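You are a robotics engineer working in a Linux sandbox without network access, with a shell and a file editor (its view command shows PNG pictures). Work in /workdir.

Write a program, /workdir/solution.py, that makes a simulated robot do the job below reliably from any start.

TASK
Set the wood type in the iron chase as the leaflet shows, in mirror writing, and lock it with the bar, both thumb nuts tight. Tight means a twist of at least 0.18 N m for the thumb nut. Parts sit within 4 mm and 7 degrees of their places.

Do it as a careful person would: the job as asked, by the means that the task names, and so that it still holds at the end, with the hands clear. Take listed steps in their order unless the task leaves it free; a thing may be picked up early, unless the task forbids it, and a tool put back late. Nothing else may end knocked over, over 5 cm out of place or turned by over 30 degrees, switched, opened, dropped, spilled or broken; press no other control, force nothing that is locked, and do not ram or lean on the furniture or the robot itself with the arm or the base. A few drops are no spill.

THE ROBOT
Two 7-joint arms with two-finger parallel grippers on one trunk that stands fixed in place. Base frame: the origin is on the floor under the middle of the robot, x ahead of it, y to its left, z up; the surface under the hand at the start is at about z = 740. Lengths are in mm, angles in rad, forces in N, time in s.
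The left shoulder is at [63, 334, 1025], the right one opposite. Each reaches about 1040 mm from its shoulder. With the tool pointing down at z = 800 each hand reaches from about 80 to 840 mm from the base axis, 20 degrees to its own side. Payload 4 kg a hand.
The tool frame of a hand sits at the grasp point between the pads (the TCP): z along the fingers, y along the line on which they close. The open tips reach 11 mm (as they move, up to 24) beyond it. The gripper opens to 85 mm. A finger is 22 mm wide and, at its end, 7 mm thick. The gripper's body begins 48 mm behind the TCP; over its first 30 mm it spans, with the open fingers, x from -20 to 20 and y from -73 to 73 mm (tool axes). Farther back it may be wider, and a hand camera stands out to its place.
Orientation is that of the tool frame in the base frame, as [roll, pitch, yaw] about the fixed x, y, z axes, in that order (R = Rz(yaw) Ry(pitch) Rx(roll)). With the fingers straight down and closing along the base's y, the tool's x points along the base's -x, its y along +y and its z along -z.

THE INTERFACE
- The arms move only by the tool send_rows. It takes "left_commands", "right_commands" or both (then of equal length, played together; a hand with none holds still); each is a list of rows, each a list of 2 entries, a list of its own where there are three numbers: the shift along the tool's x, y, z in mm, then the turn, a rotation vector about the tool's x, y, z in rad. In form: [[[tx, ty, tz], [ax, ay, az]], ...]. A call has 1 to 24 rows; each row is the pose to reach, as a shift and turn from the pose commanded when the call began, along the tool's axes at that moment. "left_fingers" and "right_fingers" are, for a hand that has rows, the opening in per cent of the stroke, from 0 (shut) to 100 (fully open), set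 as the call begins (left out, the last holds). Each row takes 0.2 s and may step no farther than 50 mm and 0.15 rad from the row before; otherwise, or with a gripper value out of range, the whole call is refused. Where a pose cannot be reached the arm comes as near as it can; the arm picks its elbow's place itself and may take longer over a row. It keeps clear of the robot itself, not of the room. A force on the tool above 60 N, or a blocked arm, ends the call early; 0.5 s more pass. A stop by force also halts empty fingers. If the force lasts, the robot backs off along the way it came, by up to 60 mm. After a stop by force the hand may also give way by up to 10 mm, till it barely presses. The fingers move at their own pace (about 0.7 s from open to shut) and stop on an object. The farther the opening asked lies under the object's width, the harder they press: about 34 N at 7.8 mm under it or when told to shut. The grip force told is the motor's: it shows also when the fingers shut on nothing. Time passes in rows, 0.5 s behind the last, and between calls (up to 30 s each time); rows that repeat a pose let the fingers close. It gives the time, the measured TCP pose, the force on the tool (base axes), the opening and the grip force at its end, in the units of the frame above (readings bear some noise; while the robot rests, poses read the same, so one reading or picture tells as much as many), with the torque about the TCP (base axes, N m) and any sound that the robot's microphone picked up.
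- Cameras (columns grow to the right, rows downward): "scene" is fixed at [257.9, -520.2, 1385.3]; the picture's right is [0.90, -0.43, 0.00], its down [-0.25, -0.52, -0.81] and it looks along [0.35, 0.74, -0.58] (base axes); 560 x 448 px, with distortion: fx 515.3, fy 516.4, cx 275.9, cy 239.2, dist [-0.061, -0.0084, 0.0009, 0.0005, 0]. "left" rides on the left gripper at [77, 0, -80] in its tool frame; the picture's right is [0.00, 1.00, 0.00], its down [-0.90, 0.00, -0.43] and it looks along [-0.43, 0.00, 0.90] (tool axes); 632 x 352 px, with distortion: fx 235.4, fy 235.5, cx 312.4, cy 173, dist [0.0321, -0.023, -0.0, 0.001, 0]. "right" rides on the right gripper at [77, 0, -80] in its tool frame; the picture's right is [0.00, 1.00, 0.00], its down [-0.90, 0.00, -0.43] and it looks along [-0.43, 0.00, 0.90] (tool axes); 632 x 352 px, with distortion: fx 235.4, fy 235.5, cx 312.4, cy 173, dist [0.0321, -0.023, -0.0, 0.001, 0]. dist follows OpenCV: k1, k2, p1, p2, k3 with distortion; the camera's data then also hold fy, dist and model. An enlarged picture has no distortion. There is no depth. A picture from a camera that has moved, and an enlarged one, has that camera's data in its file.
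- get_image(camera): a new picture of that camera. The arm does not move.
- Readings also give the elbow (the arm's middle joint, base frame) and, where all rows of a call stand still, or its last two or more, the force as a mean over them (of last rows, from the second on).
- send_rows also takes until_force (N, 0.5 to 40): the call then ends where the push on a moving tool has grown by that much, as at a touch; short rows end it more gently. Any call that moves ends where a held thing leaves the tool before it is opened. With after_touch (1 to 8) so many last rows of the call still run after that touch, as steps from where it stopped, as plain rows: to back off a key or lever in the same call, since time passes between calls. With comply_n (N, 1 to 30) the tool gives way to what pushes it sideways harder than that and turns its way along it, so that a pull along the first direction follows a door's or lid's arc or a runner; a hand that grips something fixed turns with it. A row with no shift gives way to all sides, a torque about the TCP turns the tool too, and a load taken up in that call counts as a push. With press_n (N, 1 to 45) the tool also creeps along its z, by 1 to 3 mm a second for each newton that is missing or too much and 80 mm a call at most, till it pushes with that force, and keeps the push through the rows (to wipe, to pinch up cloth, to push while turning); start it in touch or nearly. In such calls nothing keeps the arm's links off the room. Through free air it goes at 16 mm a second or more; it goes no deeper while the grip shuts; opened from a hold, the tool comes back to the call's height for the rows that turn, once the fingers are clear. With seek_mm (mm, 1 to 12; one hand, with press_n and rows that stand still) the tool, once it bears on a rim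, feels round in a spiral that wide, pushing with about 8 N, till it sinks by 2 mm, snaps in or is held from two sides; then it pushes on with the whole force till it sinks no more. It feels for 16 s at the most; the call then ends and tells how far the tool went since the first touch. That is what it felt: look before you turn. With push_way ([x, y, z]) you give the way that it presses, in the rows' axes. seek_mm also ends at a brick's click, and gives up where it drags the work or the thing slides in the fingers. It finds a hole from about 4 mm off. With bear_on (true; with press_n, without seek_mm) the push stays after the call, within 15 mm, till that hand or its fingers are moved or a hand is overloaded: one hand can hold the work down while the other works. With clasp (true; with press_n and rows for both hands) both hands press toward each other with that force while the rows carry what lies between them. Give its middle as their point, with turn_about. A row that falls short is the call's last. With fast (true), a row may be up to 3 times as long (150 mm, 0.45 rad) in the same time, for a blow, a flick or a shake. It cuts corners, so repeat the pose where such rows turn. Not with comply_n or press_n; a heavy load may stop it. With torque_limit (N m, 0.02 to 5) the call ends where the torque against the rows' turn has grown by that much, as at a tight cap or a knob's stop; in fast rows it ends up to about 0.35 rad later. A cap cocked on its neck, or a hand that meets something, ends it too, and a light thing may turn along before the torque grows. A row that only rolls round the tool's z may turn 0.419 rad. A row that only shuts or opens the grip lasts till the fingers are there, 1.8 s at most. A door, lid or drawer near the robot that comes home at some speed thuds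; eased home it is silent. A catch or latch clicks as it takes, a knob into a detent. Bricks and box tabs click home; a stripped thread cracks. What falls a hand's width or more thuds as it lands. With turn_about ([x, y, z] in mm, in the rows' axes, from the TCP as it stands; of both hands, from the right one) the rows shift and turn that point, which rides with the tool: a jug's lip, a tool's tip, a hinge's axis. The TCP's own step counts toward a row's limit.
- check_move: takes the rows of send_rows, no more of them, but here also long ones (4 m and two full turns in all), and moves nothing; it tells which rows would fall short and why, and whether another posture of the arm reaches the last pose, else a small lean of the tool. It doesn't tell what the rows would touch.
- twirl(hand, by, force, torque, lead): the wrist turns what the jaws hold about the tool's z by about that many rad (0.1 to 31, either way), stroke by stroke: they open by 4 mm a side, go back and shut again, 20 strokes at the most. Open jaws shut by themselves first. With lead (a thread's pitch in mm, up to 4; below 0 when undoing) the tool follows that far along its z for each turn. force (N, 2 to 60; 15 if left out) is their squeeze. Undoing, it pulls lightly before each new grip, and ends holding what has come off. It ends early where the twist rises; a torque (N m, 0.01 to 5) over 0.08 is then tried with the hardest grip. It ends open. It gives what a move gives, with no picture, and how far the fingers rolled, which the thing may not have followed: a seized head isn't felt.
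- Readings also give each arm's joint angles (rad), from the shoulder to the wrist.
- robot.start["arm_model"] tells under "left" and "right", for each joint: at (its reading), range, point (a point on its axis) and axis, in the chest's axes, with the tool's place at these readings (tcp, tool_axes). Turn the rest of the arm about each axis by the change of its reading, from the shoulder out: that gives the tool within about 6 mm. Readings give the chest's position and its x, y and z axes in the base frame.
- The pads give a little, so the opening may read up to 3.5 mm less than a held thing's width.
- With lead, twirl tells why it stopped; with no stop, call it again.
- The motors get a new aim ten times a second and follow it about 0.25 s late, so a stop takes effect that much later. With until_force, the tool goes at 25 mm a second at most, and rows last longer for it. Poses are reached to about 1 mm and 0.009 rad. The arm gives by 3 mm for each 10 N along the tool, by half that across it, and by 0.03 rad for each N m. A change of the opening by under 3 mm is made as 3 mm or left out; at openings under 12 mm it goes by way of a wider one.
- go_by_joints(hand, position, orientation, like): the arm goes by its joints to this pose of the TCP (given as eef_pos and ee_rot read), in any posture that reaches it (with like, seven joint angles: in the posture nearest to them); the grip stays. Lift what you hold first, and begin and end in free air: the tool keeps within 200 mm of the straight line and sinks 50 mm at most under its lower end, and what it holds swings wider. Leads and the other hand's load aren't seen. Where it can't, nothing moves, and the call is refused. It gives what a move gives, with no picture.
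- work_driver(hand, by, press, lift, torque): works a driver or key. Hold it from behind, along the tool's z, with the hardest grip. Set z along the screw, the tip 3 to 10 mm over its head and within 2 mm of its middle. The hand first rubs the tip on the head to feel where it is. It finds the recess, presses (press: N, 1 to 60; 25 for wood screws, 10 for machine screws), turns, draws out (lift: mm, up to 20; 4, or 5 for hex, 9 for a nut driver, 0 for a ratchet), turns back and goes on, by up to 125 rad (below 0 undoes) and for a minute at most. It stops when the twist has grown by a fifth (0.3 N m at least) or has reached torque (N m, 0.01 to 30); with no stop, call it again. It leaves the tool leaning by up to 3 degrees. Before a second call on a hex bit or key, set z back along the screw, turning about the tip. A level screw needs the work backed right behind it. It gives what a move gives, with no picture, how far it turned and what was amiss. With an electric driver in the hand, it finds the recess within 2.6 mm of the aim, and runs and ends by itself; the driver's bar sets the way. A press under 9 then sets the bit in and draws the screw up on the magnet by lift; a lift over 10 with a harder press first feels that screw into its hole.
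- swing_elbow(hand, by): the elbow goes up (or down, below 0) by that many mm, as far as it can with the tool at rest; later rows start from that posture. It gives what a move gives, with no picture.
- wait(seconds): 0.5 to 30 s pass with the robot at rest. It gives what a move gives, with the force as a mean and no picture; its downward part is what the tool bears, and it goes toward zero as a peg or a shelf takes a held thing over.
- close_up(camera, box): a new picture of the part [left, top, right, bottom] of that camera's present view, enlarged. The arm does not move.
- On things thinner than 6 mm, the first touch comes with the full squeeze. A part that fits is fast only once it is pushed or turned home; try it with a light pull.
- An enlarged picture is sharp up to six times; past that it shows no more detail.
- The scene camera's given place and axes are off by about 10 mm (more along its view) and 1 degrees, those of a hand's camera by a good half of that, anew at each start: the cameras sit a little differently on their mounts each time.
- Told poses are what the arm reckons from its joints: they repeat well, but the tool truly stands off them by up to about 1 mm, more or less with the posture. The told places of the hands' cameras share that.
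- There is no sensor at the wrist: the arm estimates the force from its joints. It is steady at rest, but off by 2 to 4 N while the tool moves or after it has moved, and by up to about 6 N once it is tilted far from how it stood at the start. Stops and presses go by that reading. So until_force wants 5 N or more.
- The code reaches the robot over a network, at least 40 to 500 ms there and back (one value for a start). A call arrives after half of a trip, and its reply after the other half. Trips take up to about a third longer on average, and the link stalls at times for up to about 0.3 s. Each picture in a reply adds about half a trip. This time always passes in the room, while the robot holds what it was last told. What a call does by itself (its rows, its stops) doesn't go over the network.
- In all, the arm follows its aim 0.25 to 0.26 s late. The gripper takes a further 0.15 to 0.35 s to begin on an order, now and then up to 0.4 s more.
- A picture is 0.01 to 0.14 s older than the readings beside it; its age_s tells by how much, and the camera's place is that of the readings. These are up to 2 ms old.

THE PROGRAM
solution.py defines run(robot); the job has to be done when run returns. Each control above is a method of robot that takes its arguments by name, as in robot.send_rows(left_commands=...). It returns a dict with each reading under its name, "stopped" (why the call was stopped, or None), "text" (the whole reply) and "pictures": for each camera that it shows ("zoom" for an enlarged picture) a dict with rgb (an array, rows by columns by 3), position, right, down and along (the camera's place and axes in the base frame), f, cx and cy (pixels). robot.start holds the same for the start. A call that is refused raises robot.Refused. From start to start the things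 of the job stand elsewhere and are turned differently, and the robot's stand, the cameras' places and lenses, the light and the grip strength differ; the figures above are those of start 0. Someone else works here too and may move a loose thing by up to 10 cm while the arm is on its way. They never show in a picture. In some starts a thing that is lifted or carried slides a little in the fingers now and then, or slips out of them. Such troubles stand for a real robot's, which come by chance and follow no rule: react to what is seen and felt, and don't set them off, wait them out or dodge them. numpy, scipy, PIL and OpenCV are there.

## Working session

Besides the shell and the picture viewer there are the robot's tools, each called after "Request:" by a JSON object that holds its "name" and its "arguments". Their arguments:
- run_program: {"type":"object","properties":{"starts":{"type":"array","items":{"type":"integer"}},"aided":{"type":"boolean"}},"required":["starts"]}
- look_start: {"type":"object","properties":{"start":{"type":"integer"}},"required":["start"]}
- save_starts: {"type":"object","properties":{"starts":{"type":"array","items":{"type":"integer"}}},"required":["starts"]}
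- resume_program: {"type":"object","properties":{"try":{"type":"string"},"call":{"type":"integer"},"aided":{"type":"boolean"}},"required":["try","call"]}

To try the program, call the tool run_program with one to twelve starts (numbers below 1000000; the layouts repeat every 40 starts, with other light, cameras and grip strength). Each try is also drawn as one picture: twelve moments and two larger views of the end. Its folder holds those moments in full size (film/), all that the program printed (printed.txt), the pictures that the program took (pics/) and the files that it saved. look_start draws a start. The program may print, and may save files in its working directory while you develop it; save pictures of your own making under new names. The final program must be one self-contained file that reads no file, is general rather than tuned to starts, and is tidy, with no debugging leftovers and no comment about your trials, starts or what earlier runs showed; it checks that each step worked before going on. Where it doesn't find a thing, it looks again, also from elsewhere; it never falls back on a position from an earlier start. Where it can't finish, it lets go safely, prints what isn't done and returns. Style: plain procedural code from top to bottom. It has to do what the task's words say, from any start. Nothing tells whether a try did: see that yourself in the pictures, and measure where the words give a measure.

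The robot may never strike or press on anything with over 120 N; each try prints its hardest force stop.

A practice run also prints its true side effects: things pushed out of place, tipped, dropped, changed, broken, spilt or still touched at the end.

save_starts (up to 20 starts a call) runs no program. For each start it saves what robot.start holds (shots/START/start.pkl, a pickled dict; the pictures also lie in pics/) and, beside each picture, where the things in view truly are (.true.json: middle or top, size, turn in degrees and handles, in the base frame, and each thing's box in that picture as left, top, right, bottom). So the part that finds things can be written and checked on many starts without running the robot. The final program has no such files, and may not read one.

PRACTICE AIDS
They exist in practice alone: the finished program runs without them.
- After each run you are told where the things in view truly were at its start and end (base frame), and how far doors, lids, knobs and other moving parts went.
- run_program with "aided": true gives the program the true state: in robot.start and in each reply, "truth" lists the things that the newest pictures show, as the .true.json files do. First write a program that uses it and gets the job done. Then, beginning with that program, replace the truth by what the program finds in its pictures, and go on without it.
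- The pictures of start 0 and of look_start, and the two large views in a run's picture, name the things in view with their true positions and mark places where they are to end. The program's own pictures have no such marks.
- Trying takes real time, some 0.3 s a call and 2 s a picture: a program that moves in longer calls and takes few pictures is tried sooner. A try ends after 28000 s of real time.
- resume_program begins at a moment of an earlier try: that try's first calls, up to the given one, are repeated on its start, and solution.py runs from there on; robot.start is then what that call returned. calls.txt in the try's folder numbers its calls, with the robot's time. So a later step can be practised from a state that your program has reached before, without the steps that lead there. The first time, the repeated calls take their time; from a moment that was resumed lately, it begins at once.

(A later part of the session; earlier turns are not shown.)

```bash
cd /workdir && cat dev/p7.py dev/p8.py
```

```text
# ---------------------------------------------------------------- recognising the parts

def tilted(angles):
    """Turns that tip the z axis by each of these angles, in directions all round."""
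    return [turn(direction(way) * angle * DEG) for angle in angles
            for way in np.linspace(0, 2 * np.pi, int(max(1, 20 * np.sin(angle * DEG))), endpoint=False)]


def yawed(attitudes, span, step):
    return [turn(Z * yaw * DEG) @ attitude for attitude in attitudes for yaw in np.arange(0, span, step)]


QUARTER = np.pi / 2
FACE_UP = [np.eye(4), turn(X * QUARTER), turn(-X * QUARTER), turn(Y * QUARTER), turn(-Y * QUARTER), turn(X * np.pi)]
CUBE_TURNS = [turn(Z * QUARTER * k) for k in range(4)]
ATTITUDES = {"block": [tilt @ flat for tilt in tilted([0, 18, 33])
                       for flat in yawed(FACE_UP[:1], 180, 10) + yawed(FACE_UP[1:2], 90, 10)],
             "nut": tilted([0, 15, 32, 50, 68, 90, 110, 160, 180])}


def glyph_pattern(name):
    """A block's face as it is drawn by flatten, two pixels to the mm; the raised part is dark."""
    canvas = np.full((52 * 4, 44 * 4), 255, np.uint8)
    cv2.fillPoly(canvas, [np.int32((np.array(outline) + (11, 13)) * 8) for outline in GLYPHS[name]], 0)
    return cv2.GaussianBlur(cv2.resize(canvas, (44, 52), interpolation=cv2.INTER_AREA).astype(np.float32), (0, 0), 0.8)


PATTERNS = {name: glyph_pattern(name)[2:-2, 2:-2] for name in GLYPHS}


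def resting(name, attitude, point, height):
    """The pose of a part that stands on a surface of this height."""
    return shift([point[0], point[1], height - apply(attitude, corners(SOLIDS[name]))[:, 2].min()]) @ attitude


def floor_heights(cell, point, reach):
    """The heights of the surfaces within reach of a point."""
    heights = set()
    for x, y in product(np.linspace(-reach, reach, 5), repeat=2):
        board, chase = [abs(apply(inverse(pose), point + [x, y, 0])) for pose in (cell.board, cell.chase)]
        in_slot = chase[0] < SLOT_LENGTH / 2 and abs(chase[1] - SLOT_Y) < SLOT_WIDTH / 2
        heights.add(cell.chase[2, 3] - SLOT_DEPTH * in_slot if max(chase[:2]) < CHASE[0] / 2
                    else TABLE + BOARD[2] * all(board[:2] < BOARD[:2] / 2))
    return sorted(heights)


def edge_maps(view, point, half):
    """How strongly the view shows an edge near each mm round a point, for eight ways across the edge."""
    flat = np.log(flatten(view, shift(point), (half, half), 1) + 25)
    slope_x, slope_y = [np.nan_to_num(cv2.Sobel(flat, -1, i, 1 - i) / 4) for i in (1, 0)]
    strengths = np.array([np.linalg.norm(slope_x * np.cos(a) + slope_y * np.sin(a), axis=2)
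                          for a in np.arange(8) * np.pi / 8], np.float32)
    strengths = np.clip(strengths - np.roll(strengths, 4, axis=0), 0, None)
    return np.array([cv2.GaussianBlur(layer / (layer + 0.15), (0, 0), 0.8) for layer in strengths])


def search(name, views, point, poses, window):
    """Slide each pose over the edges in the views. Gives the best few at their best places."""
    half = window + int(np.linalg.norm(corners(SOLIDS[name]), axis=1).max() * 1.3) + 15
    windows = [sliding_window_view(edge_maps(view, point, half), (2 * window + 1,) * 2, axis=(1, 2)) for view in views]
    results = []
    for pose in poses:
        total, count = 0, 0
        for view, cut in zip(views, windows):
            edges, eye = visible_edges(name, view, inverse(view.camera) @ pose)[0], view.camera[:3, 3]
            rays = apply(pose, [edges[:, :3], edges[:, :3] + edges[:, 3:6]]) - eye
            start, end = (eye - point + rays * (point[2] - eye[2]) / rays[..., 2:])[..., :2]
            ways = np.round(heading((end - start).T) / np.pi * 8 + 4).astype(int) % 8
            x, y = np.clip(np.round(start).astype(int) + half - window, 0, 2 * (half - window)).T
            total, count = total + cut[ways, y, x].sum(axis=0), count + len(x)
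        _, score, _, place = cv2.minMaxLoc(total / count)
        results.append((score, shift(np.r_[np.array(place) - window, 0]) @ pose))
    return [pose for _, pose in sorted(results, key=lambda result: -result[0])[:5]]


def best_fit(name, views, poses):
    fits = [fit_pose(name, views, pose, [6, 6, 3, 8, 8, 8], [3, 2.2, 1.5, 1.2]) for pose in poses]
    return Record(name=name, **dict(zip(("pose", "match"), max(fits, key=lambda fit: fit[1]))))


def facing(view, pose):
    """How squarely the view looks at the top of a pose."""
    return unit(view.camera[:3, 3] - pose[:3, 3]) @ pose[:3, 2]


def read_face(views, pose):
    """The glyph that the top of a block in this pose is most like: (likeness, name, its offset on the face)."""
    view = max(views, key=lambda view: facing(view, pose))
    face = flatten(view, pose @ shift(Z * (BLOCK_HEIGHT / 2 + RELIEF * 0.7)), (12.25, 14.25), 0.5)
    if facing(view, pose) < 0.45 or not np.isfinite(face).all():
        return 0.0, "block", np.zeros(3)
    shade = np.log(face[..., :2] + 15).sum(axis=2)
    red, green = face[24:34, 20:30, :2].mean(axis=(0, 1))
    readings = []
    for name in set(GLYPHS) - {"green leaf" if red > 1.2 * green else "red leaf"}:
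        _, likeness, _, corner = cv2.minMaxLoc(cv2.matchTemplate(shade, PATTERNS[name], cv2.TM_CCOEFF_NORMED))
        readings.append((likeness * min(1, shade.std() / 0.2), name, np.r_[np.array(corner) / 2 - 2.5, 0]))
    return max(readings, key=lambda reading: reading[0])


def read_block(views, block):
    """Look for a glyph on every face of a block. Gives the named block, or None."""
    poses = [block.pose @ face @ quarter for face in FACE_UP for quarter in CUBE_TURNS]
    readings = sorted(((read_face(views, pose), pose) for pose in poses), key=lambda reading: -reading[0][0])
    named = [best_fit(name, views, [pose @ shift(offset)]) for (likeness, name, offset), pose in readings[:3]
             if likeness > 0.5]
    for part in named:
        likeness, name, _ = read_face(views, part.pose)
        part.likeness = likeness * (name == part.name)
    return max((part for part in named if part.likeness > 0.7), key=lambda part: part.likeness, default=None)


def oddness(cell, views):
    """A map of how much each spot differs from the bare table, board or chase."""
    grid = np.dstack(np.meshgrid(*[np.arange(-half, half + 1, MAP_SCALE) for half in MAP_HALF], [0])) + MAP_MIDDLE
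    board, chase = [abs(apply(inverse(pose), grid))[..., :2] for pose in (cell.board, cell.chase)]
    on_table = (gaps(grid[:, :, None] + Z * (TABLE + 4), cell.fixtures[1:]) > 5.5) & (grid[..., 0] > NEAREST)
    on_table &= apply(inverse(cell.board), grid)[..., 1] > -BOARD[1] / 2 - np.where(board[..., 0] < BOARD[0] / 2, 0, 110)
    on_board = (board < BOARD[:2] / 2 - 5).all(axis=2) & (chase.max(axis=2) > CHASE[0] / 2 + 9)
    on_chase = chase.max(axis=2) < CHASE[0] / 2 - 9
    depth, width, slant = LEAFLET_SIZE
    leaflet = apply(cell.leaflet @ turn(Y * LEAFLET_LEAN), list(product([0], (-width, 8), (0, slant))))
    layers = []
    for view in views:
        image, = map_layers([without(view, [leaflet])], TABLE + 10)
        seen, tint = np.isfinite(image).all(axis=2), blueness(image)
        layer = np.full(seen.shape, np.nan)
        if (seen & on_table).any():
            nearest = distance_transform_edt(~(seen & on_table), return_indices=True)[1]
            wood = np.uint8(np.log1p(image[tuple(nearest)] / 25) * 100)
            contrast = np.linalg.norm(np.float32(wood) - cv2.medianBlur(wood, 33), axis=2) / 100
            layer[seen & on_table] = contrast[seen & on_table] - 0.05
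        for surface in (seen & on_board, seen & on_chase):
            if surface.any():
                layer[surface] = 1.3 * (np.median(tint[surface]) - tint[surface]) - 0.05
        layers.append(np.clip(layer, 0, 0.35))
    return blend(layers)


def smoothed(odd, kernel):
    """Weighted means over a map with holes."""
    weight = cv2.filter2D(np.float32(np.isfinite(odd)), -1, kernel, borderType=cv2.BORDER_CONSTANT)
    return cv2.filter2D(np.nan_to_num(odd), -1, kernel, borderType=cv2.BORDER_CONSTANT) / np.maximum(weight, 0.7 * kernel.sum())


def erase(odd, points, margin):
    outline = cv2.convexHull(np.int32(np.round((points[:, :2] - MAP_CORNER) / MAP_SCALE)))
    cv2.fillConvexPoly(odd, outline, 0)
    cv2.polylines(odd, [outline], True, 0, int(2 * margin / MAP_SCALE))


def oddest(odd, length, yaws):
    """The place and way where a stripe of this length lies on the oddest ground: (how odd, pose)."""
    reach = int(length / 2 / MAP_SCALE) + 9
    grid = np.dstack(np.meshgrid(*[np.arange(-reach, reach + 1) * MAP_SCALE] * 2))
    options = []
    for yaw in yaws:
        x, y = abs(grid @ turn(Z * yaw)[:2, :2]).transpose(2, 0, 1)
        kernel = np.exp(-(np.maximum(x - length / 2, 0) ** 2 + y ** 2) / (2 * 7.5 ** 2))
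        _, score, _, pixel = cv2.minMaxLoc(smoothed(odd, np.float32(kernel)))
        options.append((score, flat_pose(map_point(pixel, TABLE + 15), yaw)))
    return max(options, key=lambda option: option[0])


def identify(cell, views, point):
    """The block or nut that close views show near a point, or None."""
    bare = [without(view, shapes(cell.parts)) for view in views]
    heights = floor_heights(cell, point, 30)
    block, nut = [best_fit(name, views, search(name, bare, point, [resting(name, attitude, point, height)
                  for attitude in ATTITUDES[name] for height in heights], 22)) for name in ("block", "nut")]
    named = read_block(views, block)
    part = named if named and named.match > nut.match else max(block, nut, key=lambda fit: fit.match)
    return part if part.match > 0.43 else None


def name_block(cell, views, block):
    """Look at the sides of a block that shows no glyph. If none is seen, its z is set to the likeliest face."""
    sides = [block.pose @ face for face in FACE_UP if abs((block.pose @ face)[2, 2]) < 0.7]
    for side in sides:
        views = views + look(cell, "left", side[:3, 3], unit(side[:3, 2] * [1, 1, 0]) * 160 + Z * 160, 3.6)
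        named = read_block(views, block)
        if named:
            return named
    hidden = min(sides, key=lambda side: max(facing(view, side) for view in views))
    if max(facing(view, hidden) for view in views) > 0.5:
        hidden = min((block.pose @ face for face in FACE_UP), key=lambda face: face[2, 2])
    long_axis = block.pose[:3, 1]
    block.pose = max((hidden @ quarter for quarter in CUBE_TURNS), key=lambda pose: pose[:3, 1] @ long_axis)
    return block


def close_views(cell, point, zoom, distance=200):
    toward = heading(SHOULDER["left"] - point)
    ways = [direction(toward - 70 * DEG) * 0.6 + Z * 0.88, Z, direction(toward + 70 * DEG) * 0.6 + Z * 0.88]
    return [view for way in ways for view in look(cell, "left", point, way * distance, zoom)]


def note(cell, part):
    """Add a part to those known, in place of an older sighting. Tells whether it is news."""
    if any(np.linalg.norm(known.pose[:3, 3] - part.pose[:3, 3]) < 9 and known.name == part.name for known in cell.parts):
        return False
    if part.name not in ("nut", "block"):
        cell.parts = [known for known in cell.parts if known.name != part.name]
    if part.name == "nut":       # round as it is, its y axis is taken level
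        part.pose = flat_pose(part.pose[:3, 3], heading(part.pose[:3, 2])) @ turn(Y * np.linalg.norm(swing(Z, part.pose[:3, 2])))
    part.in_place = False
    cell.parts.append(part)
    return True


def on_stud(cell, pose):
    return is_set(cell, "bar") and np.linalg.norm((apply(cell.chase, STUDS) - pose[:3, 3])[:, :2], axis=1).min() < 7


def inspect(cell, point):
    """Look closely for a loose block or nut near a point and note it."""
    point = np.r_[point[:2], floor_heights(cell, point, 15)[-1] + 10]
    views = close_views(cell, point, 3)
    part = identify(cell, views, point) if len(views) > 1 else None
    if part is None or on_stud(cell, part.pose):
        return False
    return note(cell, name_block(cell, views, part) if part.name == "block" else part)


def inspect_bar(cell, pose):
    """Look closely for the bar near a pose and note it."""
    point, along = np.r_[pose[:2, 3], TABLE + 18], heading(pose[:3, 0])
    views = close_views(cell, point, 1.8, 250)
    attitudes = [turn(Z * (along + yaw * DEG)) @ turn(Y * pitch * DEG) @ turn(X * roll * DEG) for yaw, pitch, roll
                 in product(range(-9, 10, 3), range(-12, 13, 4), (0, 25, -25, 65, -65, 90, -90, 115, -115, 180))]
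    poses = [resting("bar", attitude, point, height) for height in floor_heights(cell, point, 80) for attitude in attitudes]
    bar = best_fit("bar", views, search("bar", views, point, poses, 25)) if len(views) > 1 else None
    LOG("inspect_bar", bar and bar.match)
    return bar is not None and bar.match > 0.33 and note(cell, bar)


def count(cell, names):
    return sum(part.name in names for part in cell.parts)


def survey(cell, views):
    """Inspect what stands out in the overview and is not yet known, until all parts are."""
    odd = oddness(cell, views)
    for _ in range(4):
        for shape in shapes(cell.parts):
            erase(odd, shape, 9)
        score, stripe = oddest(odd, 150, np.arange(0, 180, 3) * DEG)
        if count(cell, ["bar"]) or score < 0.12 or inspect_bar(cell, stripe):
            break
        erase(odd, corners([(stripe, PLATE)]), 5)
    odd = oddness(cell, views)
    for _ in range(30):
        for shape in shapes(cell.parts):
            erase(odd, shape, 9)
        score, spot = oddest(odd, 0, [0])
        if score < 0.11 or (count(cell, ["block", *GLYPHS]) >= len(GLYPHS) and count(cell, ["nut"]) >= len(STUDS)):
            return
        if not inspect(cell, spot[:3, 3]):
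            erase(odd, corners([(spot, (12, 12, 12))]), 9)


# ---------------------------------------------------------------- choosing how to hold and where to put down

PLAY = 4.0                       # between an open finger and the part
LEAST_GAP = 1.5
STEEPEST = 55 * DEG
STROKE_TURN = 70 * DEG           # a nut must take this much turning before it is let go
SQUARELY = [np.eye(4)]
ASKEW = [shift(Z * 20) @ turn(axis * 10 * DEG) @ shift(-Z * 20) for axis in (X, -X, Z, -Z)]


def grasps_round(axis, middle, size, depths, offsets, cost=0):
    """Grasps on a box that close along an axis, from all round it: (tool in the part's frame, width, cost).

    The middle of the tips lies at a depth beyond the box's middle, and at an offset across the pads.
    """
    square, width, ways = np.eye(4), float(axis @ size), []
    square[:3, :3] = np.c_[np.roll(axis, -1), axis, np.roll(axis, 1)]
    face = np.array(list(product(np.linspace(-0.47, 0.47, 16), [0], np.linspace(-0.47, 0.47, 16))))
    face = apply(square, face) * size + middle
    for angle, depth, offset in product(np.arange(0, 360, 10) * DEG, depths, offsets):
        tips = shift(middle) @ square @ turn(Y * angle) @ shift([offset, 0, depth])
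        x, _, z = apply(inverse(tips), face).T
        touched = np.mean((abs(x) < 11) & (z < 0)) * np.prod(size) / width
        if touched > 55:
            ways += [(tips @ shift(-Z * finger_tip(width)) @ side, width, cost + 170 / touched + 0.03 * abs(offset))
                     for side in CUBE_TURNS[::2]]
    return ways


@lru_cache(maxsize=None)
def grasps(name):
    """All ways to hold a part, without those in which a finger would meet the part itself."""
    if name == "nut":
        head = np.array([14, 2 * NUT_RADIUS, HEAD_HEIGHT])
        ways = (grasps_round(Y, Z * (NUT_HEIGHT - HEAD_HEIGHT) / 2, head, (1, 3, 5), (0,))
                + grasps_round(Z, 0 * Z, np.array([12, 12, NUT_HEIGHT]), (1, 3, 5), (0,), 2))
    elif name == "bar":
        handle, sideways = Z * (PLATE[2] + HANDLE[2]) / 2, (-10, -8, -6, 0, 6, 8, 10)
        tongues = TONGUE + X * 2 * SLOT_Y
        ways = (grasps_round(Y, handle, HANDLE, (0, 2, 4), (0,))
                + grasps_round(X, handle, HANDLE, (-4, -2, 0, 2, 4), sideways)
                + grasps_round(X, -Z * (PLATE[2] + TONGUE[2]) / 2, tongues, (0, 3), (-11, -9, 9, 11), 2)
                + [way for x in (-53, 53) for way in grasps_round(Z, X * x, np.r_[22, PLATE[1:]], (0, 3), (0,), 3)])
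    else:
        size = np.array(SOLIDS[name][0][1])
        ways = [way for axis in (X, Y, Z)
                for way in grasps_round(axis, 0 * Z, size, (-6, -3.5, -1.5, 1.5), (-7, -3.5, 0, 3.5, 7))]
    tools, widths, costs = map(np.array, zip(*ways))
    free = hand_gaps(tools, widths + 2 * PLAY, 0, SOLIDS[name]) > LEAST_GAP
    return Record(tools=tools[free], widths=widths[free], costs=costs[free])


def hand_gaps(tools, widths, play, boxes):
    """How much room the gripper has at each of these poses."""
    room = np.zeros(len(tools))
    for width in set(widths):
        these = tools[widths == width]
        points = gripper_points(width, play) @ these[:, :3, :3].transpose(0, 2, 1) + these[:, None, :3, 3]
        room[widths == width] = gaps(points, boxes)
    return room


def about(pose, angle):
    """The turn about the upright line through a pose, clockwise from above."""
    return shift(pose[:3, 3]) @ turn(-Z * angle) @ shift(-pose[:3, 3])


def close_to(poses, pose):
    turned_alike = (poses[:, :3, :3] * pose[:3, :3]).sum(axis=(1, 2)) > 1 + 2 * np.cos(16 * DEG)
    return turned_alike & (np.linalg.norm(poses[:, :3, 3] - pose[:3, 3], axis=1) < 12)


def grasp_costs(cell, part, pose, stroke=0.0, skew=np.eye(4)):
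    """What it costs each hand to hold a part in this pose by each grasp, and to turn it by a stroke."""
    ways = grasps(part.name)
    boxes = [box for box in obstacles(cell, part) if gaps(pose[None, :3, 3], [box]) < 99]
    tools = pose @ ways.tools @ skew
    tilts = np.arccos(np.clip(-tools[:, 2, 2], -1, 1))
    usable = np.flatnonzero(tilts < STEEPEST)
    room = hand_gaps(tools[usable], ways.widths[usable], PLAY, boxes + cell.fixtures[2:5])
    costs = np.full((len(cell.hands), len(tools)), np.inf)
    own = ways.costs + (tilts / (30 * DEG)) ** 2 + sum(0.7 * close_to(tools, tool) for tool in cell.tried)
    for index, gap in zip(usable[room > LEAST_GAP], room[room > LEAST_GAP]):
        base = own[index] + 0.3 * max(0, 4.5 - gap) + 0.05 * max(0, 10 - gap)
        costs[:, index] = [base + max(strain(hand, about(pose, angle) @ tools[index]) for angle in {0, stroke / 2, stroke})
                           + (hand != "left") for hand in cell.hands]
    return costs


def alike(name, pose):
    """The poses in which a part looks the same."""
    return [pose @ spin for spin in yawed([np.eye(4)], 360, {"nut": 15, "bar": 180, "H": 180, "N": 180, "O": 180}.get(name, 360))]


def free_spots(cell, part):
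    """Level, uncluttered places in front of the robot, the best first."""
    radius, boxes, spots = np.linalg.norm(corners(SOLIDS[part.name]), axis=1).max(), obstacles(cell, part)[2:], []
    for x, y in product(range(380, 601, 15), range(-120, 361, 15)):
        heights = floor_heights(cell, np.array([x, y, 0]), min(radius + 12, 50))
        point = np.array([x, y, heights[0]])
        room = min(gaps(point[None] + Z * 8, boxes), radius + 55) - radius
        if len(heights) == 1 and heights[0] < TABLE + BOARD[2] + 1 and room > 0:
            spots.append((room - 0.05 * np.hypot(x - 480, y - 70), point))
    chosen = []
    for _, point in sorted(spots, key=lambda spot: -spot[0]):
        if all(np.linalg.norm(point - other) > 70 for other in chosen):
            chosen.append(point)
    return chosen[:3]


def rests(cell, part, spot):
    """The poses in which a part can be put down on a spot, with nothing else under it."""
    faces = {"nut": [FACE_UP[0], FACE_UP[3]], "bar": FACE_UP[:3]}.get(part.name, FACE_UP[:5])
    poses = [resting(part.name, attitude, spot, spot[2]) for attitude in yawed(faces, 360, 45)]
    points = np.vstack([apply(middle, lattice(-np.array(size) / 2, np.array(size) / 2, 10))
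                        for middle, size in SOLIDS[part.name]])
    boxes = obstacles(cell, part)[1 if spot[2] == TABLE else 2:]
    return [pose for pose in poses if gaps(apply(pose, points) * [1, 1, 0] + Z * (spot[2] + 4), boxes) > 5]


def plan(cell, part, goal, skews=SQUARELY):
    """The first of the cheapest chain of moves that brings a part to its goal, or None.

    With no goal the part is to end upright on a free spot. A move has one hand and one grasp.
    """
    sources = list(product(alike(part.name, part.pose), skews))
    leaving = np.array([grasp_costs(cell, part, pose, skew=skew) for pose, skew in sources])
    if np.isinf(leaving).all():
        return None
    direct, ending = None, None
    if goal is not None:
        goals = alike(part.name, goal)
        ending = np.array([grasp_costs(cell, part, pose, STROKE_TURN * (part.name == "nut")) for pose in goals])
        direct = cheapest(part, sources, leaving, goals, ending, True)
    if direct and direct.cost < 9:
        return direct
    for spot in free_spots(cell, part):
        stops = rests(cell, part, spot)
        if not stops:
            continue
        holding = np.array([grasp_costs(cell, part, pose) for pose in stops])
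        if goal is None:
            onward = np.array([0 if pose[2, 2] > 0.9 else np.inf for pose in stops])
        else:
            onward = (holding + ending.min(axis=0)).min(axis=(1, 2)) + 2
        for _ in range(2):
            onward = np.minimum(onward, (holding + (holding + onward[:, None, None]).min(axis=0)).min(axis=(1, 2)) + 2)
        onward = onward + sum(2 * close_to(np.array(stops), stop) for stop in cell.tried)
        staged = cheapest(part, sources, leaving, stops, holding + onward[:, None, None], False)
        if staged:
            return direct if direct and direct.cost < staged.cost else staged
    return direct


def cheapest(part, sources, leaving, targets, arriving, final):
    """The cheapest single move from one of the sources to one of the targets, or None."""
    total = leaving.min(axis=0) + arriving.min(axis=0)
    hand, index = np.unravel_index(total.argmin(), total.shape)
    if total[hand, index] == np.inf:
        return None
    (source, skew), ways = sources[leaving[:, hand, index].argmin()], grasps(part.name)
    return Record(name=part.name, hand=list(SHOULDER)[hand], grasp=ways.tools[index], width=ways.widths[index],
                  source=source, skew=skew, target=targets[arriving[:, hand, index].argmin()], final=final,
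                  cost=total[hand, index])
```

```bash
cd /workdir && cat dev/log.py dev/rep.sh dev/x_tw.py dev/ed.py; ls dev; ls runs | tail -12
```

```text
import pickle, time as _time, os as _os
np.set_printoptions(precision=2, suppress=True, linewidth=200)
_N = [0]; _CELL = [None]; _LOGF = [None]; _CALLS = [0]
_command = command
def command(cell, control, **arguments):
    _CELL[0] = cell
    try:
        r = _command(cell, control, **arguments)
    except cell.robot.Refused as e:
        _CALLS[0] += 1
        LOG('EVENT refused', control, str(e)[:150]); raise
    _CALLS[0] += 1
    extra = [l for l in r['text'].split('\n') if 'sound' in l or 'thud' in l or 'heard' in l]
    if r['stopped'] and not ('until_force' in arguments or 'torque_limit' in arguments or control == 'twirl') or extra or 'left the tool' in str(r['stopped']):
        LOG('EVENT', control, r['stopped'], extra)
    return r
_take_view = take_view
def take_view(cell, *a):
    _CALLS[0] += 1
    return _take_view(cell, *a)
def _pack(v):
    ok = np.isfinite(v.image).all(axis=2)
    return dict(vars(v), image=cv2.imencode('.png', np.dstack([np.clip(np.nan_to_num(v.image) + .5, 0, 255), ok * 255]).astype(np.uint8))[1])
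def LOG(*a, match=None, view=None):
    if _LOGF[0] is None: _LOGF[0] = open('log.txt', 'w')
    tag = ''
    if view is not None:
        v, name, pose = view
        pickle.dump((_pack(v), name, pose), open('v%03d.pkl' % _N[0], 'wb'))
        tag = '#%d' % _N[0]; _N[0] += 1
    t = _CELL[0].reading['time'] if _CELL[0] else 0
    print('%.0f' % t, *[('%.2f' % x if isinstance(x, float) else x) for x in a], '' if match is None else 'm%.2f' % match, tag, file=_LOGF[0], flush=True)
def _state(cell):
    return {k: v for k, v in vars(cell).items() if k not in ('robot', 'reading')}
_note = note
def note(cell, part):
    r = _note(cell, part)
    LOG('note', part and (part.name, part.pose[:3, 3].round(1), round(np.arccos(min(1, part.pose[2, 2])) / DEG), round(part.match, 2)), r)
    return r
_identify = identify
def identify(cell, views, point):
    r = _identify(cell, views, point)
    pickle.dump((_state(cell), [_pack(v) for v in views], point), open('id%04d.pkl' % _CALLS[0], 'wb'))
    if r is None or r.match < 0.55: LOG('identify', _CALLS[0], point, r and (r.name, r.match))
    return r
_survey = survey
def survey(cell, views):
    pickle.dump((_state(cell), [_pack(v) for v in views]), open('survey%04d.pkl' % _CALLS[0], 'wb'))
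    LOG('surveying', _CALLS[0])
    return _survey(cell, views)
def _dumping(f):
    def g(cell, *a):
        pickle.dump(_state(cell), open('cell%04d.pkl' % _CALLS[0], 'wb'))
        LOG('==', f.__name__, a[0] if a and isinstance(a[0], str) else '', 'call', _CALLS[0])
        return f(cell, *a)
    return g
set_part, tighten, learn_bench = _dumping(set_part), _dumping(tighten), _dumping(learn_bench)
def resumed(robot, path):
    cell = Record(robot=robot, reading=robot.start, **pickle.load(open(path, 'rb')))
    _CALLS[0] = int(path[-8:-4]); _CELL[0] = cell
    return cell
_command2 = command
_TRACE = open('trace.txt', 'w') if 'runs' in _os.getcwd() else None
def command(cell, control, **arguments):
    r = _command2(cell, control, **arguments)
    if _TRACE:
        h = cell.hand
        print(_CALLS[0], control, '%.1f' % r['time'], h, r[h + '_eef_pos'], r[h + '_ee_rot'], r[h + '_joint angles'], r[h + '_elbow'], r[h + '_wrist_force'], r[h + '_gripper_width'], file=_TRACE, flush=True)
    if control == 'swing_elbow' or r['left_elbow'][1] > cell.wall - 55: LOG('elbow', control, r['left_elbow'], r['left_joint angles'][2])
    return r
# usage: rep.sh RUN
for r in /workdir/runs/$1_start*; do echo "== $(basename $r): $(tail -1 $r/printed.txt | cut -c1-150) | t=$(tail -1 $r/log.txt | cut -d' ' -f1) plans=$(grep -c ' plan ' $r/log.txt) surveys=$(grep -c surveying $r/log.txt) swings=$(grep -c 'elbow swing' $r/log.txt) maxelbow=$(grep ' left ' $r/trace.txt | sed 's/.*\] \[\([^]]*\)\] \[[^]]*\] [0-9.]*$/\1/' | cut -d, -f2 | sort -n | tail -1)"; grep -E "EVENT|touched|missed|clear " $r/log.txt | cut -c1-130 | head -${2:-5}; done


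def run(robot):
    cell = resumed(robot, '/workdir/runs/028_start53/cell0400.pkl')
    hand = 'left'
    cell.aim[hand] = tool = tool_pose(cell, hand)
    cell.parts = [p for p in cell.parts if p.name != 'nut']
    def truth():
        r = robot.get_image(camera='left')
        n = min([t for t in r['truth'] if 'thumb nut' in t['name']], key=lambda t: abs(t['centre'][1]))
        return n['yaw']
    nut = shift([tool[0, 3], tool[1, 3], 0]) @ shift(tool[:3, 2] * [1, 1, 0] * 19.5 + Z * 780)
    print(nut[:3, 3], truth())
    for phase in (0, 11, 22, 33):
        start = about(nut, phase * DEG) @ tool
        move(cell, hand, start)
        set_fingers(cell, hand, 0); w = opening(cell, hand)
        set_fingers(cell, hand, 34)
        out = []
        for force, tq in ((15, 0.19), (15, 0.21), (60, 0.19), (60, 0.21), (60, 0.25), (60, 0.3)):
            r = command(cell, 'twirl', hand=hand, by=0.35, lead=1, torque=tq, force=force)
            rolled = [l.split()[-1] for l in r['text'].split('\n') if 'rolled' in l]
            cell.aim[hand] = tool_pose(cell, hand)
            out.append('%d/%.2f:%s %s y%s' % (force, tq, 'T' if 'torque asked' in str(r['stopped']) else str(r['stopped'])[:30], rolled[0], truth()))
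            move(cell, hand, start)
        print(phase, w, ' | '.join(out))
def sub(path, old, new):
    path = '/workdir/dev/' + path + '.py'
    s = open(path).read(); assert s.count(old) == 1, (path, s.count(old), old); open(path, 'w').write(s.replace(old, new))
def span(path, first, upto, new):
    path = '/workdir/dev/' + path + '.py'
    s = open(path).read(); a = s.index(first); b = s.index(upto, a) if upto else len(s); open(path, 'w').write(s[:a] + new + s[b:])
base0.py
build.sh
cal0.pkl
collect.py
dbg.py
ed.py
fit0.py
fit1.py
fit2.py
kin0.py
log.py
look.py
mont.py
off.py
old_tail.py
p1.py
p2.py
p3.py
p4.py
p5.py
p6.py
p7.py
p8.py
p9.py
rep.sh
t1.py
t2.py
t3.py
t4.py
t5.py
v1.py
v2.py
x_el.py
x_pull.py
x_tw.py
027_start22
027_start23
027_start24
028_start21
028_start25
028_start26
028_start27
028_start28
028_start29
028_start53
028_start63
029_start53
```

```bash
cd /workdir && sed -n '/== tighten/,$p' runs/028_start53/log.txt | cut -c1-170 | head -120; echo; sed -n '/== tighten/,$p' runs/028_start28/log.txt | cut -c1-170 | head -50
```

```text
786 == tighten  call 400  
797 see_nut [0.24 0.16 0.83] 0.62 m0.80 
797 turning ('left', 9.4, 20)  
802 pick nut left [-0.14 -0.14 -0.09] m0.79 #66
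815 stroke 90.00 5.74 [-1.9, 1.0, -0.7] [735.9, 7.1, 807.4] 23.70 20.70 False  
827 stroke 130.00 5.49 [-0.2, 1.1, 0.6] [736.0, 7.1, 807.1] 23.70 21.30 False  
839 stroke 130.00 5.13 [2.0, 0.7, 0.2] [735.9, 7.2, 806.6] 23.70 21.00 False  
852 stroke 130.00 4.76 [-1.5, 0.1, -0.1] [735.9, 7.0, 806.4] 23.70 21.00 False  
864 stroke 130.00 4.40 [-0.1, 1.1, 0.4] [735.9, 7.3, 806.6] 23.70 20.90 False  
876 stroke 130.00 4.04 [-1.0, 0.5, 0.1] [735.9, 6.8, 805.5] 23.70 20.50 False  
889 stroke 130.00 3.68 [-1.5, 1.1, -0.2] [736.1, 7.0, 805.6] 23.70 20.70 False  
901 stroke 130.00 3.32 [1.0, 0.2, -1.2] [736.0, 6.5, 805.0] 23.70 20.50 False  
914 stroke 130.00 2.96 [1.1, -1.6, 0.4] [736.1, 6.5, 804.7] 23.70 20.50 False  
926 stroke 130.00 2.60 [0.8, -1.4, 0.0] [736.0, 6.4, 804.1] 23.70 20.20 False  
938 stroke 130.00 2.24 [-1.8, -4.2, 1.1] [736.0, 6.0, 804.0] 23.70 21.10 False  
950 stroke 130.00 1.88 [-0.2, -1.8, -0.2] [735.8, 6.3, 803.7] 23.70 20.70 False  
963 stroke 130.00 1.51 [1.6, -1.3, -0.1] [736.0, 6.6, 803.1] 23.70 20.90 False  
976 twirl None ['fingers rolled: 0.349']  
984 stroke 130.00 1.15 [-0.9, -0.1, -1.5] [736.0, 7.6, 803.2] 25.30 20.60 False  
997 twirl None ['fingers rolled: 0.349']  
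1005 stroke 130.00 0.79 [-4.0, 0.5, -1.7] [735.8, 7.6, 803.1] 25.30 20.40 False  
1018 twirl None ['fingers rolled: 0.349']  
1026 stroke 130.00 0.43 [-2.6, -0.4, 1.1] [735.8, 7.5, 802.5] 25.30 20.50 False  
1039 twirl None ['fingers rolled: 0.349']  
1048 stroke 130.00 0.07 [-1.6, 0.3, 0.3] [735.8, 7.8, 802.4] 25.30 20.80 False  
1062 twirl None ['fingers rolled: 0.349']  
1071 stroke 130.00 -0.29 [-0.9, 1.5, 0.4] [735.8, 7.5, 802.0] 25.30 20.40 False  
1084 twirl None ['fingers rolled: 0.349']  
1092 stroke 130.00 -0.65 [-1.3, 1.4, -0.4] [735.8, 7.8, 801.3] 25.30 20.80 False  
1105 twirl None ['fingers rolled: 0.349']  
1113 stroke 130.00 -1.01 [-2.7, 2.0, -0.1] [735.7, 7.9, 801.4] 25.30 20.10 False  
1126 twirl None ['fingers rolled: 0.349']  
1135 stroke 130.00 -1.37 [-1.3, 1.4, -1.6] [735.8, 8.0, 800.3] 24.80 20.70 False  
1148 twirl None ['fingers rolled: 0.349']  
1157 stroke 130.00 -1.74 [-1.7, 1.4, -0.2] [735.7, 8.0, 800.7] 24.80 20.80 False  
1176 twirl None ['fingers rolled: 0.349']  
1189 see_nut [-0.17 -1.06 -4.58] 0.41 m0.84 
1189 turning ('left', 9.6, 20)  
1195 pick nut left [ 0.08 -0.09 -0.09] m0.77 #67
1207 stroke 90.00 0.33 [-0.5, 0.7, 1.2] [735.8, 6.4, 802.5] 24.80 20.70 False  
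1220 twirl None ['fingers rolled: 0.349']  
1228 stroke 130.00 0.08 [0.5, 2.1, -0.2] [735.8, 5.7, 803.0] 24.80 21.30 False  
1247 twirl None ['fingers rolled: 0.349']  
1256 stroke 130.00 -0.28 [-0.8, -0.4, 0.8] [735.5, 6.7, 801.7] 24.80 20.50 False  
1268 twirl None ['fingers rolled: 0.349']  
1277 stroke 130.00 -0.65 [-1.7, 0.5, 0.7] [735.7, 6.6, 801.7] 24.80 21.00 False  
1291 twirl None ['fingers rolled: 0.349']  
1299 stroke 130.00 -1.01 [-3.3, 0.0, 1.6] [735.8, 5.7, 801.1] 24.40 20.50 False  
1319 twirl None ['fingers rolled: 0.349']  
1328 stroke 130.00 -1.37 [-0.1, -0.9, -0.1] [735.6, 6.6, 801.2] 24.40 20.90 False  
1342 twirl None ['fingers rolled: 0.349']  
1351 stroke 130.00 -1.73 [-0.6, 1.5, 0.4] [735.7, 6.2, 800.9] 24.40 20.30 False  
1363 twirl None ['fingers rolled: 0.349']  
1376 see_nut [-0.21 -1.87 -4.49] 0.39 m0.84 
1376 turning ('left', 9.6, 20)  
1381 pick nut left [-0.21 -0.19 -0.09] m0.79 #68
1392 stroke 90.00 0.42 [0.3, 2.0, 1.9] [735.3, 5.6, 802.6] 24.40 21.00 False  
1405 twirl None ['fingers rolled: 0.349']  
1414 stroke 130.00 0.17 [-1.0, 2.0, 1.2] [735.8, 5.6, 802.7] 24.40 20.80 False  
1433 twirl None ['fingers rolled: 0.349']  
1441 stroke 130.00 -0.19 [1.6, 0.9, 0.0] [735.5, 5.4, 802.3] 24.40 20.90 False  
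1454 twirl None ['fingers rolled: 0.349']  
1462 stroke 130.00 -0.55 [-0.6, 0.3, 1.2] [735.4, 5.0, 802.0] 23.90 20.60 False  
1482 twirl None ['fingers rolled: 0.349']  
1491 stroke 130.00 -0.91 [-1.9, 3.1, 3.2] [735.2, 5.9, 801.2] 23.90 20.60 False  
1510 twirl None ['fingers rolled: 0.349']  
1520 stroke 130.00 -1.27 [-0.9, -1.5, 2.3] [735.5, 4.4, 801.0] 23.90 21.00 False  
1538 twirl the twist at the wrist rose to the torque asked for ['fingers rolled: 0.017']  
1542 stroke 20.00 -1.64 [2.6, -1.4, 0.7] [727.9, -4.8, 799.6] 25.50 20.70 False  
1553 twirl None ['fingers rolled: 0.349']  
1562 stroke 130.00 -1.72 [-1.6, 0.0, 0.2] [735.4, 5.1, 800.7] 23.90 20.70 False  
1575 twirl None ['fingers rolled: 0.349']  
1588 see_nut [-0.41 -2.89 -4.58] 0.33 m0.81 
1588 turning ('left', 9.6, 20)  
1594 pick nut left [-0.17  0.16 -0.04] m0.78 #69
1606 stroke 90.00 0.39 [-1.5, 1.2, -0.5] [735.3, 5.3, 802.6] 23.90 20.50 False  
1618 twirl None ['fingers rolled: 0.349']  
1628 stroke 130.00 0.14 [-1.5, 2.3, 0.6] [735.6, 5.2, 802.1] 23.90 21.10 False  
1647 twirl the twist at the wrist rose to the torque asked for ['fingers rolled: 0.017']  
1651 stroke 20.00 -0.22 [-0.1, 0.0, -0.4] [728.8, -5.4, 801.1] 25.50 21.20 False  
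1661 twirl None ['fingers rolled: 0.349']  
1669 stroke 130.00 -0.31 [2.5, 0.1, -0.4] [735.4, 4.7, 801.9] 23.70 21.00 False  
1688 twirl the twist at the wrist rose to the torque asked for ['fingers rolled: 0.017']  
1692 stroke 20.00 -0.67 [0.1, -2.5, 0.1] [728.3, -5.5, 801.3] 25.50 20.80 False  
1710 twirl None ['fingers rolled: 0.349']  
1719 stroke 130.00 -0.75 [-0.5, 0.8, -0.1] [735.1, 5.5, 801.9] 23.70 20.70 False  
1737 twirl the twist at the wrist rose to the torque asked for ['fingers rolled: 0.017']  
1742 stroke 20.00 -1.11 [-0.5, -3.0, -0.5] [728.0, -5.5, 800.9] 25.50 20.80 False  
1758 twirl None ['fingers rolled: 0.349']  
1768 stroke 130.00 -1.20 [0.8, -2.4, -0.4] [735.4, 4.4, 801.0] 23.70 21.10 False  
1780 twirl None ['fingers rolled: 0.349']  
1788 stroke 130.00 -1.56 [-1.4, -1.8, -0.1] [735.2, 4.2, 800.9] 23.70 20.60 False  
1807 twirl None ['fingers rolled: 0.349']  
1820 see_nut [-0.63 -3.6  -4.59] 0.49 m0.84 
1820 turning ('left', 9.6, 20)  
1826 pick nut left [-0.22  0.17  0.01] m0.76 #70
1837 stroke 90.00 0.42 [4.0, -0.4, -1.5] [735.0, 3.8, 802.9] 23.70 20.60 False  
1850 twirl None ['fingers rolled: 0.349']  
1858 stroke 130.00 0.17 [1.5, 0.1, 1.1] [734.9, 3.4, 802.5] 23.70 21.00 False  
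1871 twirl None ['fingers rolled: 0.349']  
1879 stroke 130.00 -0.19 [-0.1, -0.2, 1.1] [735.2, 3.9, 802.0] 23.70 20.00 False  
1898 twirl None ['fingers rolled: 0.349']  
1906 stroke 130.00 -0.55 [0.1, -0.7, 0.3] [734.9, 3.8, 801.7] 23.70 21.00 False  
1925 twirl the twist at the wrist rose to the torque asked for ['fingers rolled: 0.017']  
1929 stroke 20.00 -0.91 [0.8, -3.9, -0.8] [728.1, -6.0, 801.3] 25.50 21.00 False  
1944 twirl the twist at the wrist rose to the torque asked for ['fingers rolled: 0.017']  
1957 see_nut [-0.91 -4.03 -4.28] 0.43 m0.83 
1957 == tighten  call 759  
1967 see_nut [ 2.11 -4.05  0.5 ] 0.24 m0.79 
1967 turning ('left', 6.6, 0)  
1977 pick nut left [ 0.17  0.15 -0.09] m0.81 #71
1990 stroke 150.00 5.41 [-2.0, 0.1, -1.4] [729.2, 132.3, 806.4] 23.70 20.60 False  
2004 stroke 150.00 4.99 [-1.9, 1.1, -0.6] [728.9, 132.2, 806.1] 23.70 21.20 False  
2018 stroke 150.00 4.58 [1.8, 0.2, -0.1] [729.3, 132.0, 805.8] 23.70 20.90 False  
2031 stroke 150.00 4.16 [-0.1, 1.1, 0.4] [729.1, 132.3, 804.9] 25.30 21.00 False  
2045 stroke 150.00 3.74 [3.0, 0.0, -0.2] [729.0, 131.9, 805.0] 25.30 20.80 False  
2058 stroke 150.00 3.33 [2.7, -0.7, -0.5] [728.9, 132.1, 803.8] 23.70 20.60 False  
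2072 stroke 150.00 2.91 [1.1, 0.5, -1.4] [728.9, 132.0, 803.6] 25.30 20.10 False  
2086 stroke 150.00 2.49 [-1.0, 0.9, -0.3] [728.9, 132.2, 803.0] 25.30 20.20 False  
2099 stroke 150.00 2.08 [2.1, -2.5, 0.6] [728.9, 132.0, 803.3] 23.70 20.50 False  

603 == tighten  call 393  
609 see_nut [0.08 0.24 0.23] 0.40 m0.63 
609 turning ('left', 5.4, 0)  
613 pick nut left [-0.12 -0.3  -0.02] m0.80 #67
623 stroke 150.00 5.20 [5.8, 2.6, -1.4] [704.3, 116.0, 806.2] 23.50 22.20 False  
635 stroke 150.00 4.79 [4.4, 4.2, -0.9] [701.9, 114.4, 806.3] 23.50 22.40 False  
647 stroke 150.00 4.37 [3.9, 1.9, -0.6] [701.8, 114.6, 805.7] 23.50 22.70 False  
659 stroke 150.00 3.95 [3.0, 0.4, -0.8] [701.4, 114.2, 804.9] 23.50 23.10 False  
671 stroke 150.00 3.54 [3.1, 2.0, -1.5] [701.4, 114.2, 804.6] 23.50 23.00 False  
683 stroke 150.00 3.12 [4.8, 1.6, 0.6] [701.4, 114.2, 804.5] 23.50 22.90 False  
695 stroke 150.00 2.70 [2.2, -0.7, -0.8] [701.2, 113.9, 804.2] 23.50 22.20 False  
707 stroke 150.00 2.29 [1.9, 1.9, -2.5] [701.1, 114.0, 803.8] 23.50 23.10 False  
719 stroke 150.00 1.87 [0.2, 1.2, -3.4] [700.7, 113.8, 803.4] 23.50 22.80 False  
732 stroke 150.00 1.45 [0.7, 1.0, -1.8] [701.1, 113.7, 803.0] 23.50 22.70 False  
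744 twirl None ['fingers rolled: 0.349']  
751 stroke 150.00 1.04 [3.1, 0.7, -0.6] [702.4, 114.6, 801.3] 24.80 22.80 False  
763 twirl None ['fingers rolled: 0.349']  
771 stroke 150.00 0.62 [0.3, 1.0, -0.2] [702.0, 114.1, 801.0] 25.50 23.30 False  
782 twirl None ['fingers rolled: 0.349']  
791 stroke 150.00 0.20 [1.2, -0.3, -1.2] [701.7, 114.1, 801.2] 24.50 22.90 False  
803 twirl None ['fingers rolled: 0.349']  
811 stroke 150.00 -0.21 [0.8, -1.6, 0.1] [701.8, 114.3, 800.8] 24.50 22.60 False  
823 twirl None ['fingers rolled: 0.349']  
827 stroke 26.49 -0.63 [0.7, -1.7, -1.8] [701.3, 114.6, 800.2] 24.50 22.60 True  
846 twirl the twist at the wrist rose to the torque asked for ['fingers rolled: 0.14']  
849 stroke 20.00 -0.71 [0.7, -0.8, -0.8] [701.6, 115.0, 800.9] 24.80 22.80 False  
864 twirl the twist at the wrist rose to the torque asked for ['fingers rolled: 0.14']  
879 see_nut [-0.78 -1.33 -4.2 ] 0.76 m0.82 
879 == tighten  call 493  
884 see_nut [-0.48 -0.55 -0.5 ] 0.56 m0.72 
884 turning ('left', 5.4, 0)  
888 pick nut left [-0.28 -0.21 -0.03] m0.83 #68
898 stroke 150.00 4.47 [3.4, 1.4, 0.0] [566.9, 114.7, 805.3] 23.50 22.50 False  
910 stroke 150.00 4.05 [-0.2, 1.9, -0.5] [565.2, 113.7, 805.1] 23.50 22.90 False  
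922 stroke 150.00 3.64 [-1.3, -1.4, 0.8] [564.2, 113.3, 805.2] 23.50 22.90 False  
935 stroke 150.00 3.22 [-0.5, -4.6, 0.4] [564.4, 113.3, 804.6] 23.50 22.40 False  
948 stroke 150.00 2.80 [-0.9, -1.2, -1.5] [564.2, 113.2, 804.4] 23.50 22.90 False  
961 stroke 150.00 2.39 [-3.8, 1.1, -0.4] [564.1, 112.9, 803.7] 23.50 23.00 False  
973 stroke 150.00 1.97 [0.0, -3.2, -1.5] [564.4, 113.1, 803.4] 23.50 23.40 False  
985 stroke 150.00 1.55 [2.8, -0.6, -0.2] [565.7, 113.9, 802.9] 25.20 23.30 False  
997 twirl None ['fingers rolled: 0.349']  
1004 stroke 150.00 1.14 [2.3, 1.3, 0.9] [566.1, 114.2, 802.2] 23.50 23.00 False  
1016 twirl None ['fingers rolled: 0.349']  
1023 stroke 150.00 0.72 [-2.0, 0.9, 2.8] [565.2, 113.5, 802.1] 24.80 22.60 False  
1035 twirl None ['fingers rolled: 0.349']  
1042 stroke 150.00 0.30 [2.7, -0.8, -1.1] [565.9, 113.9, 801.3] 25.50 23.10 False  
1054 twirl None ['fingers rolled: 0.349']  
1061 stroke 150.00 -0.11 [0.2, 0.0, -1.1] [565.9, 114.1, 800.8] 23.50 23.20 False  
1073 twirl None ['fingers rolled: 0.349']  
1081 stroke 150.00 -0.53 [1.6, -1.3, 0.7] [565.4, 113.7, 800.7] 24.10 22.40 False  
```

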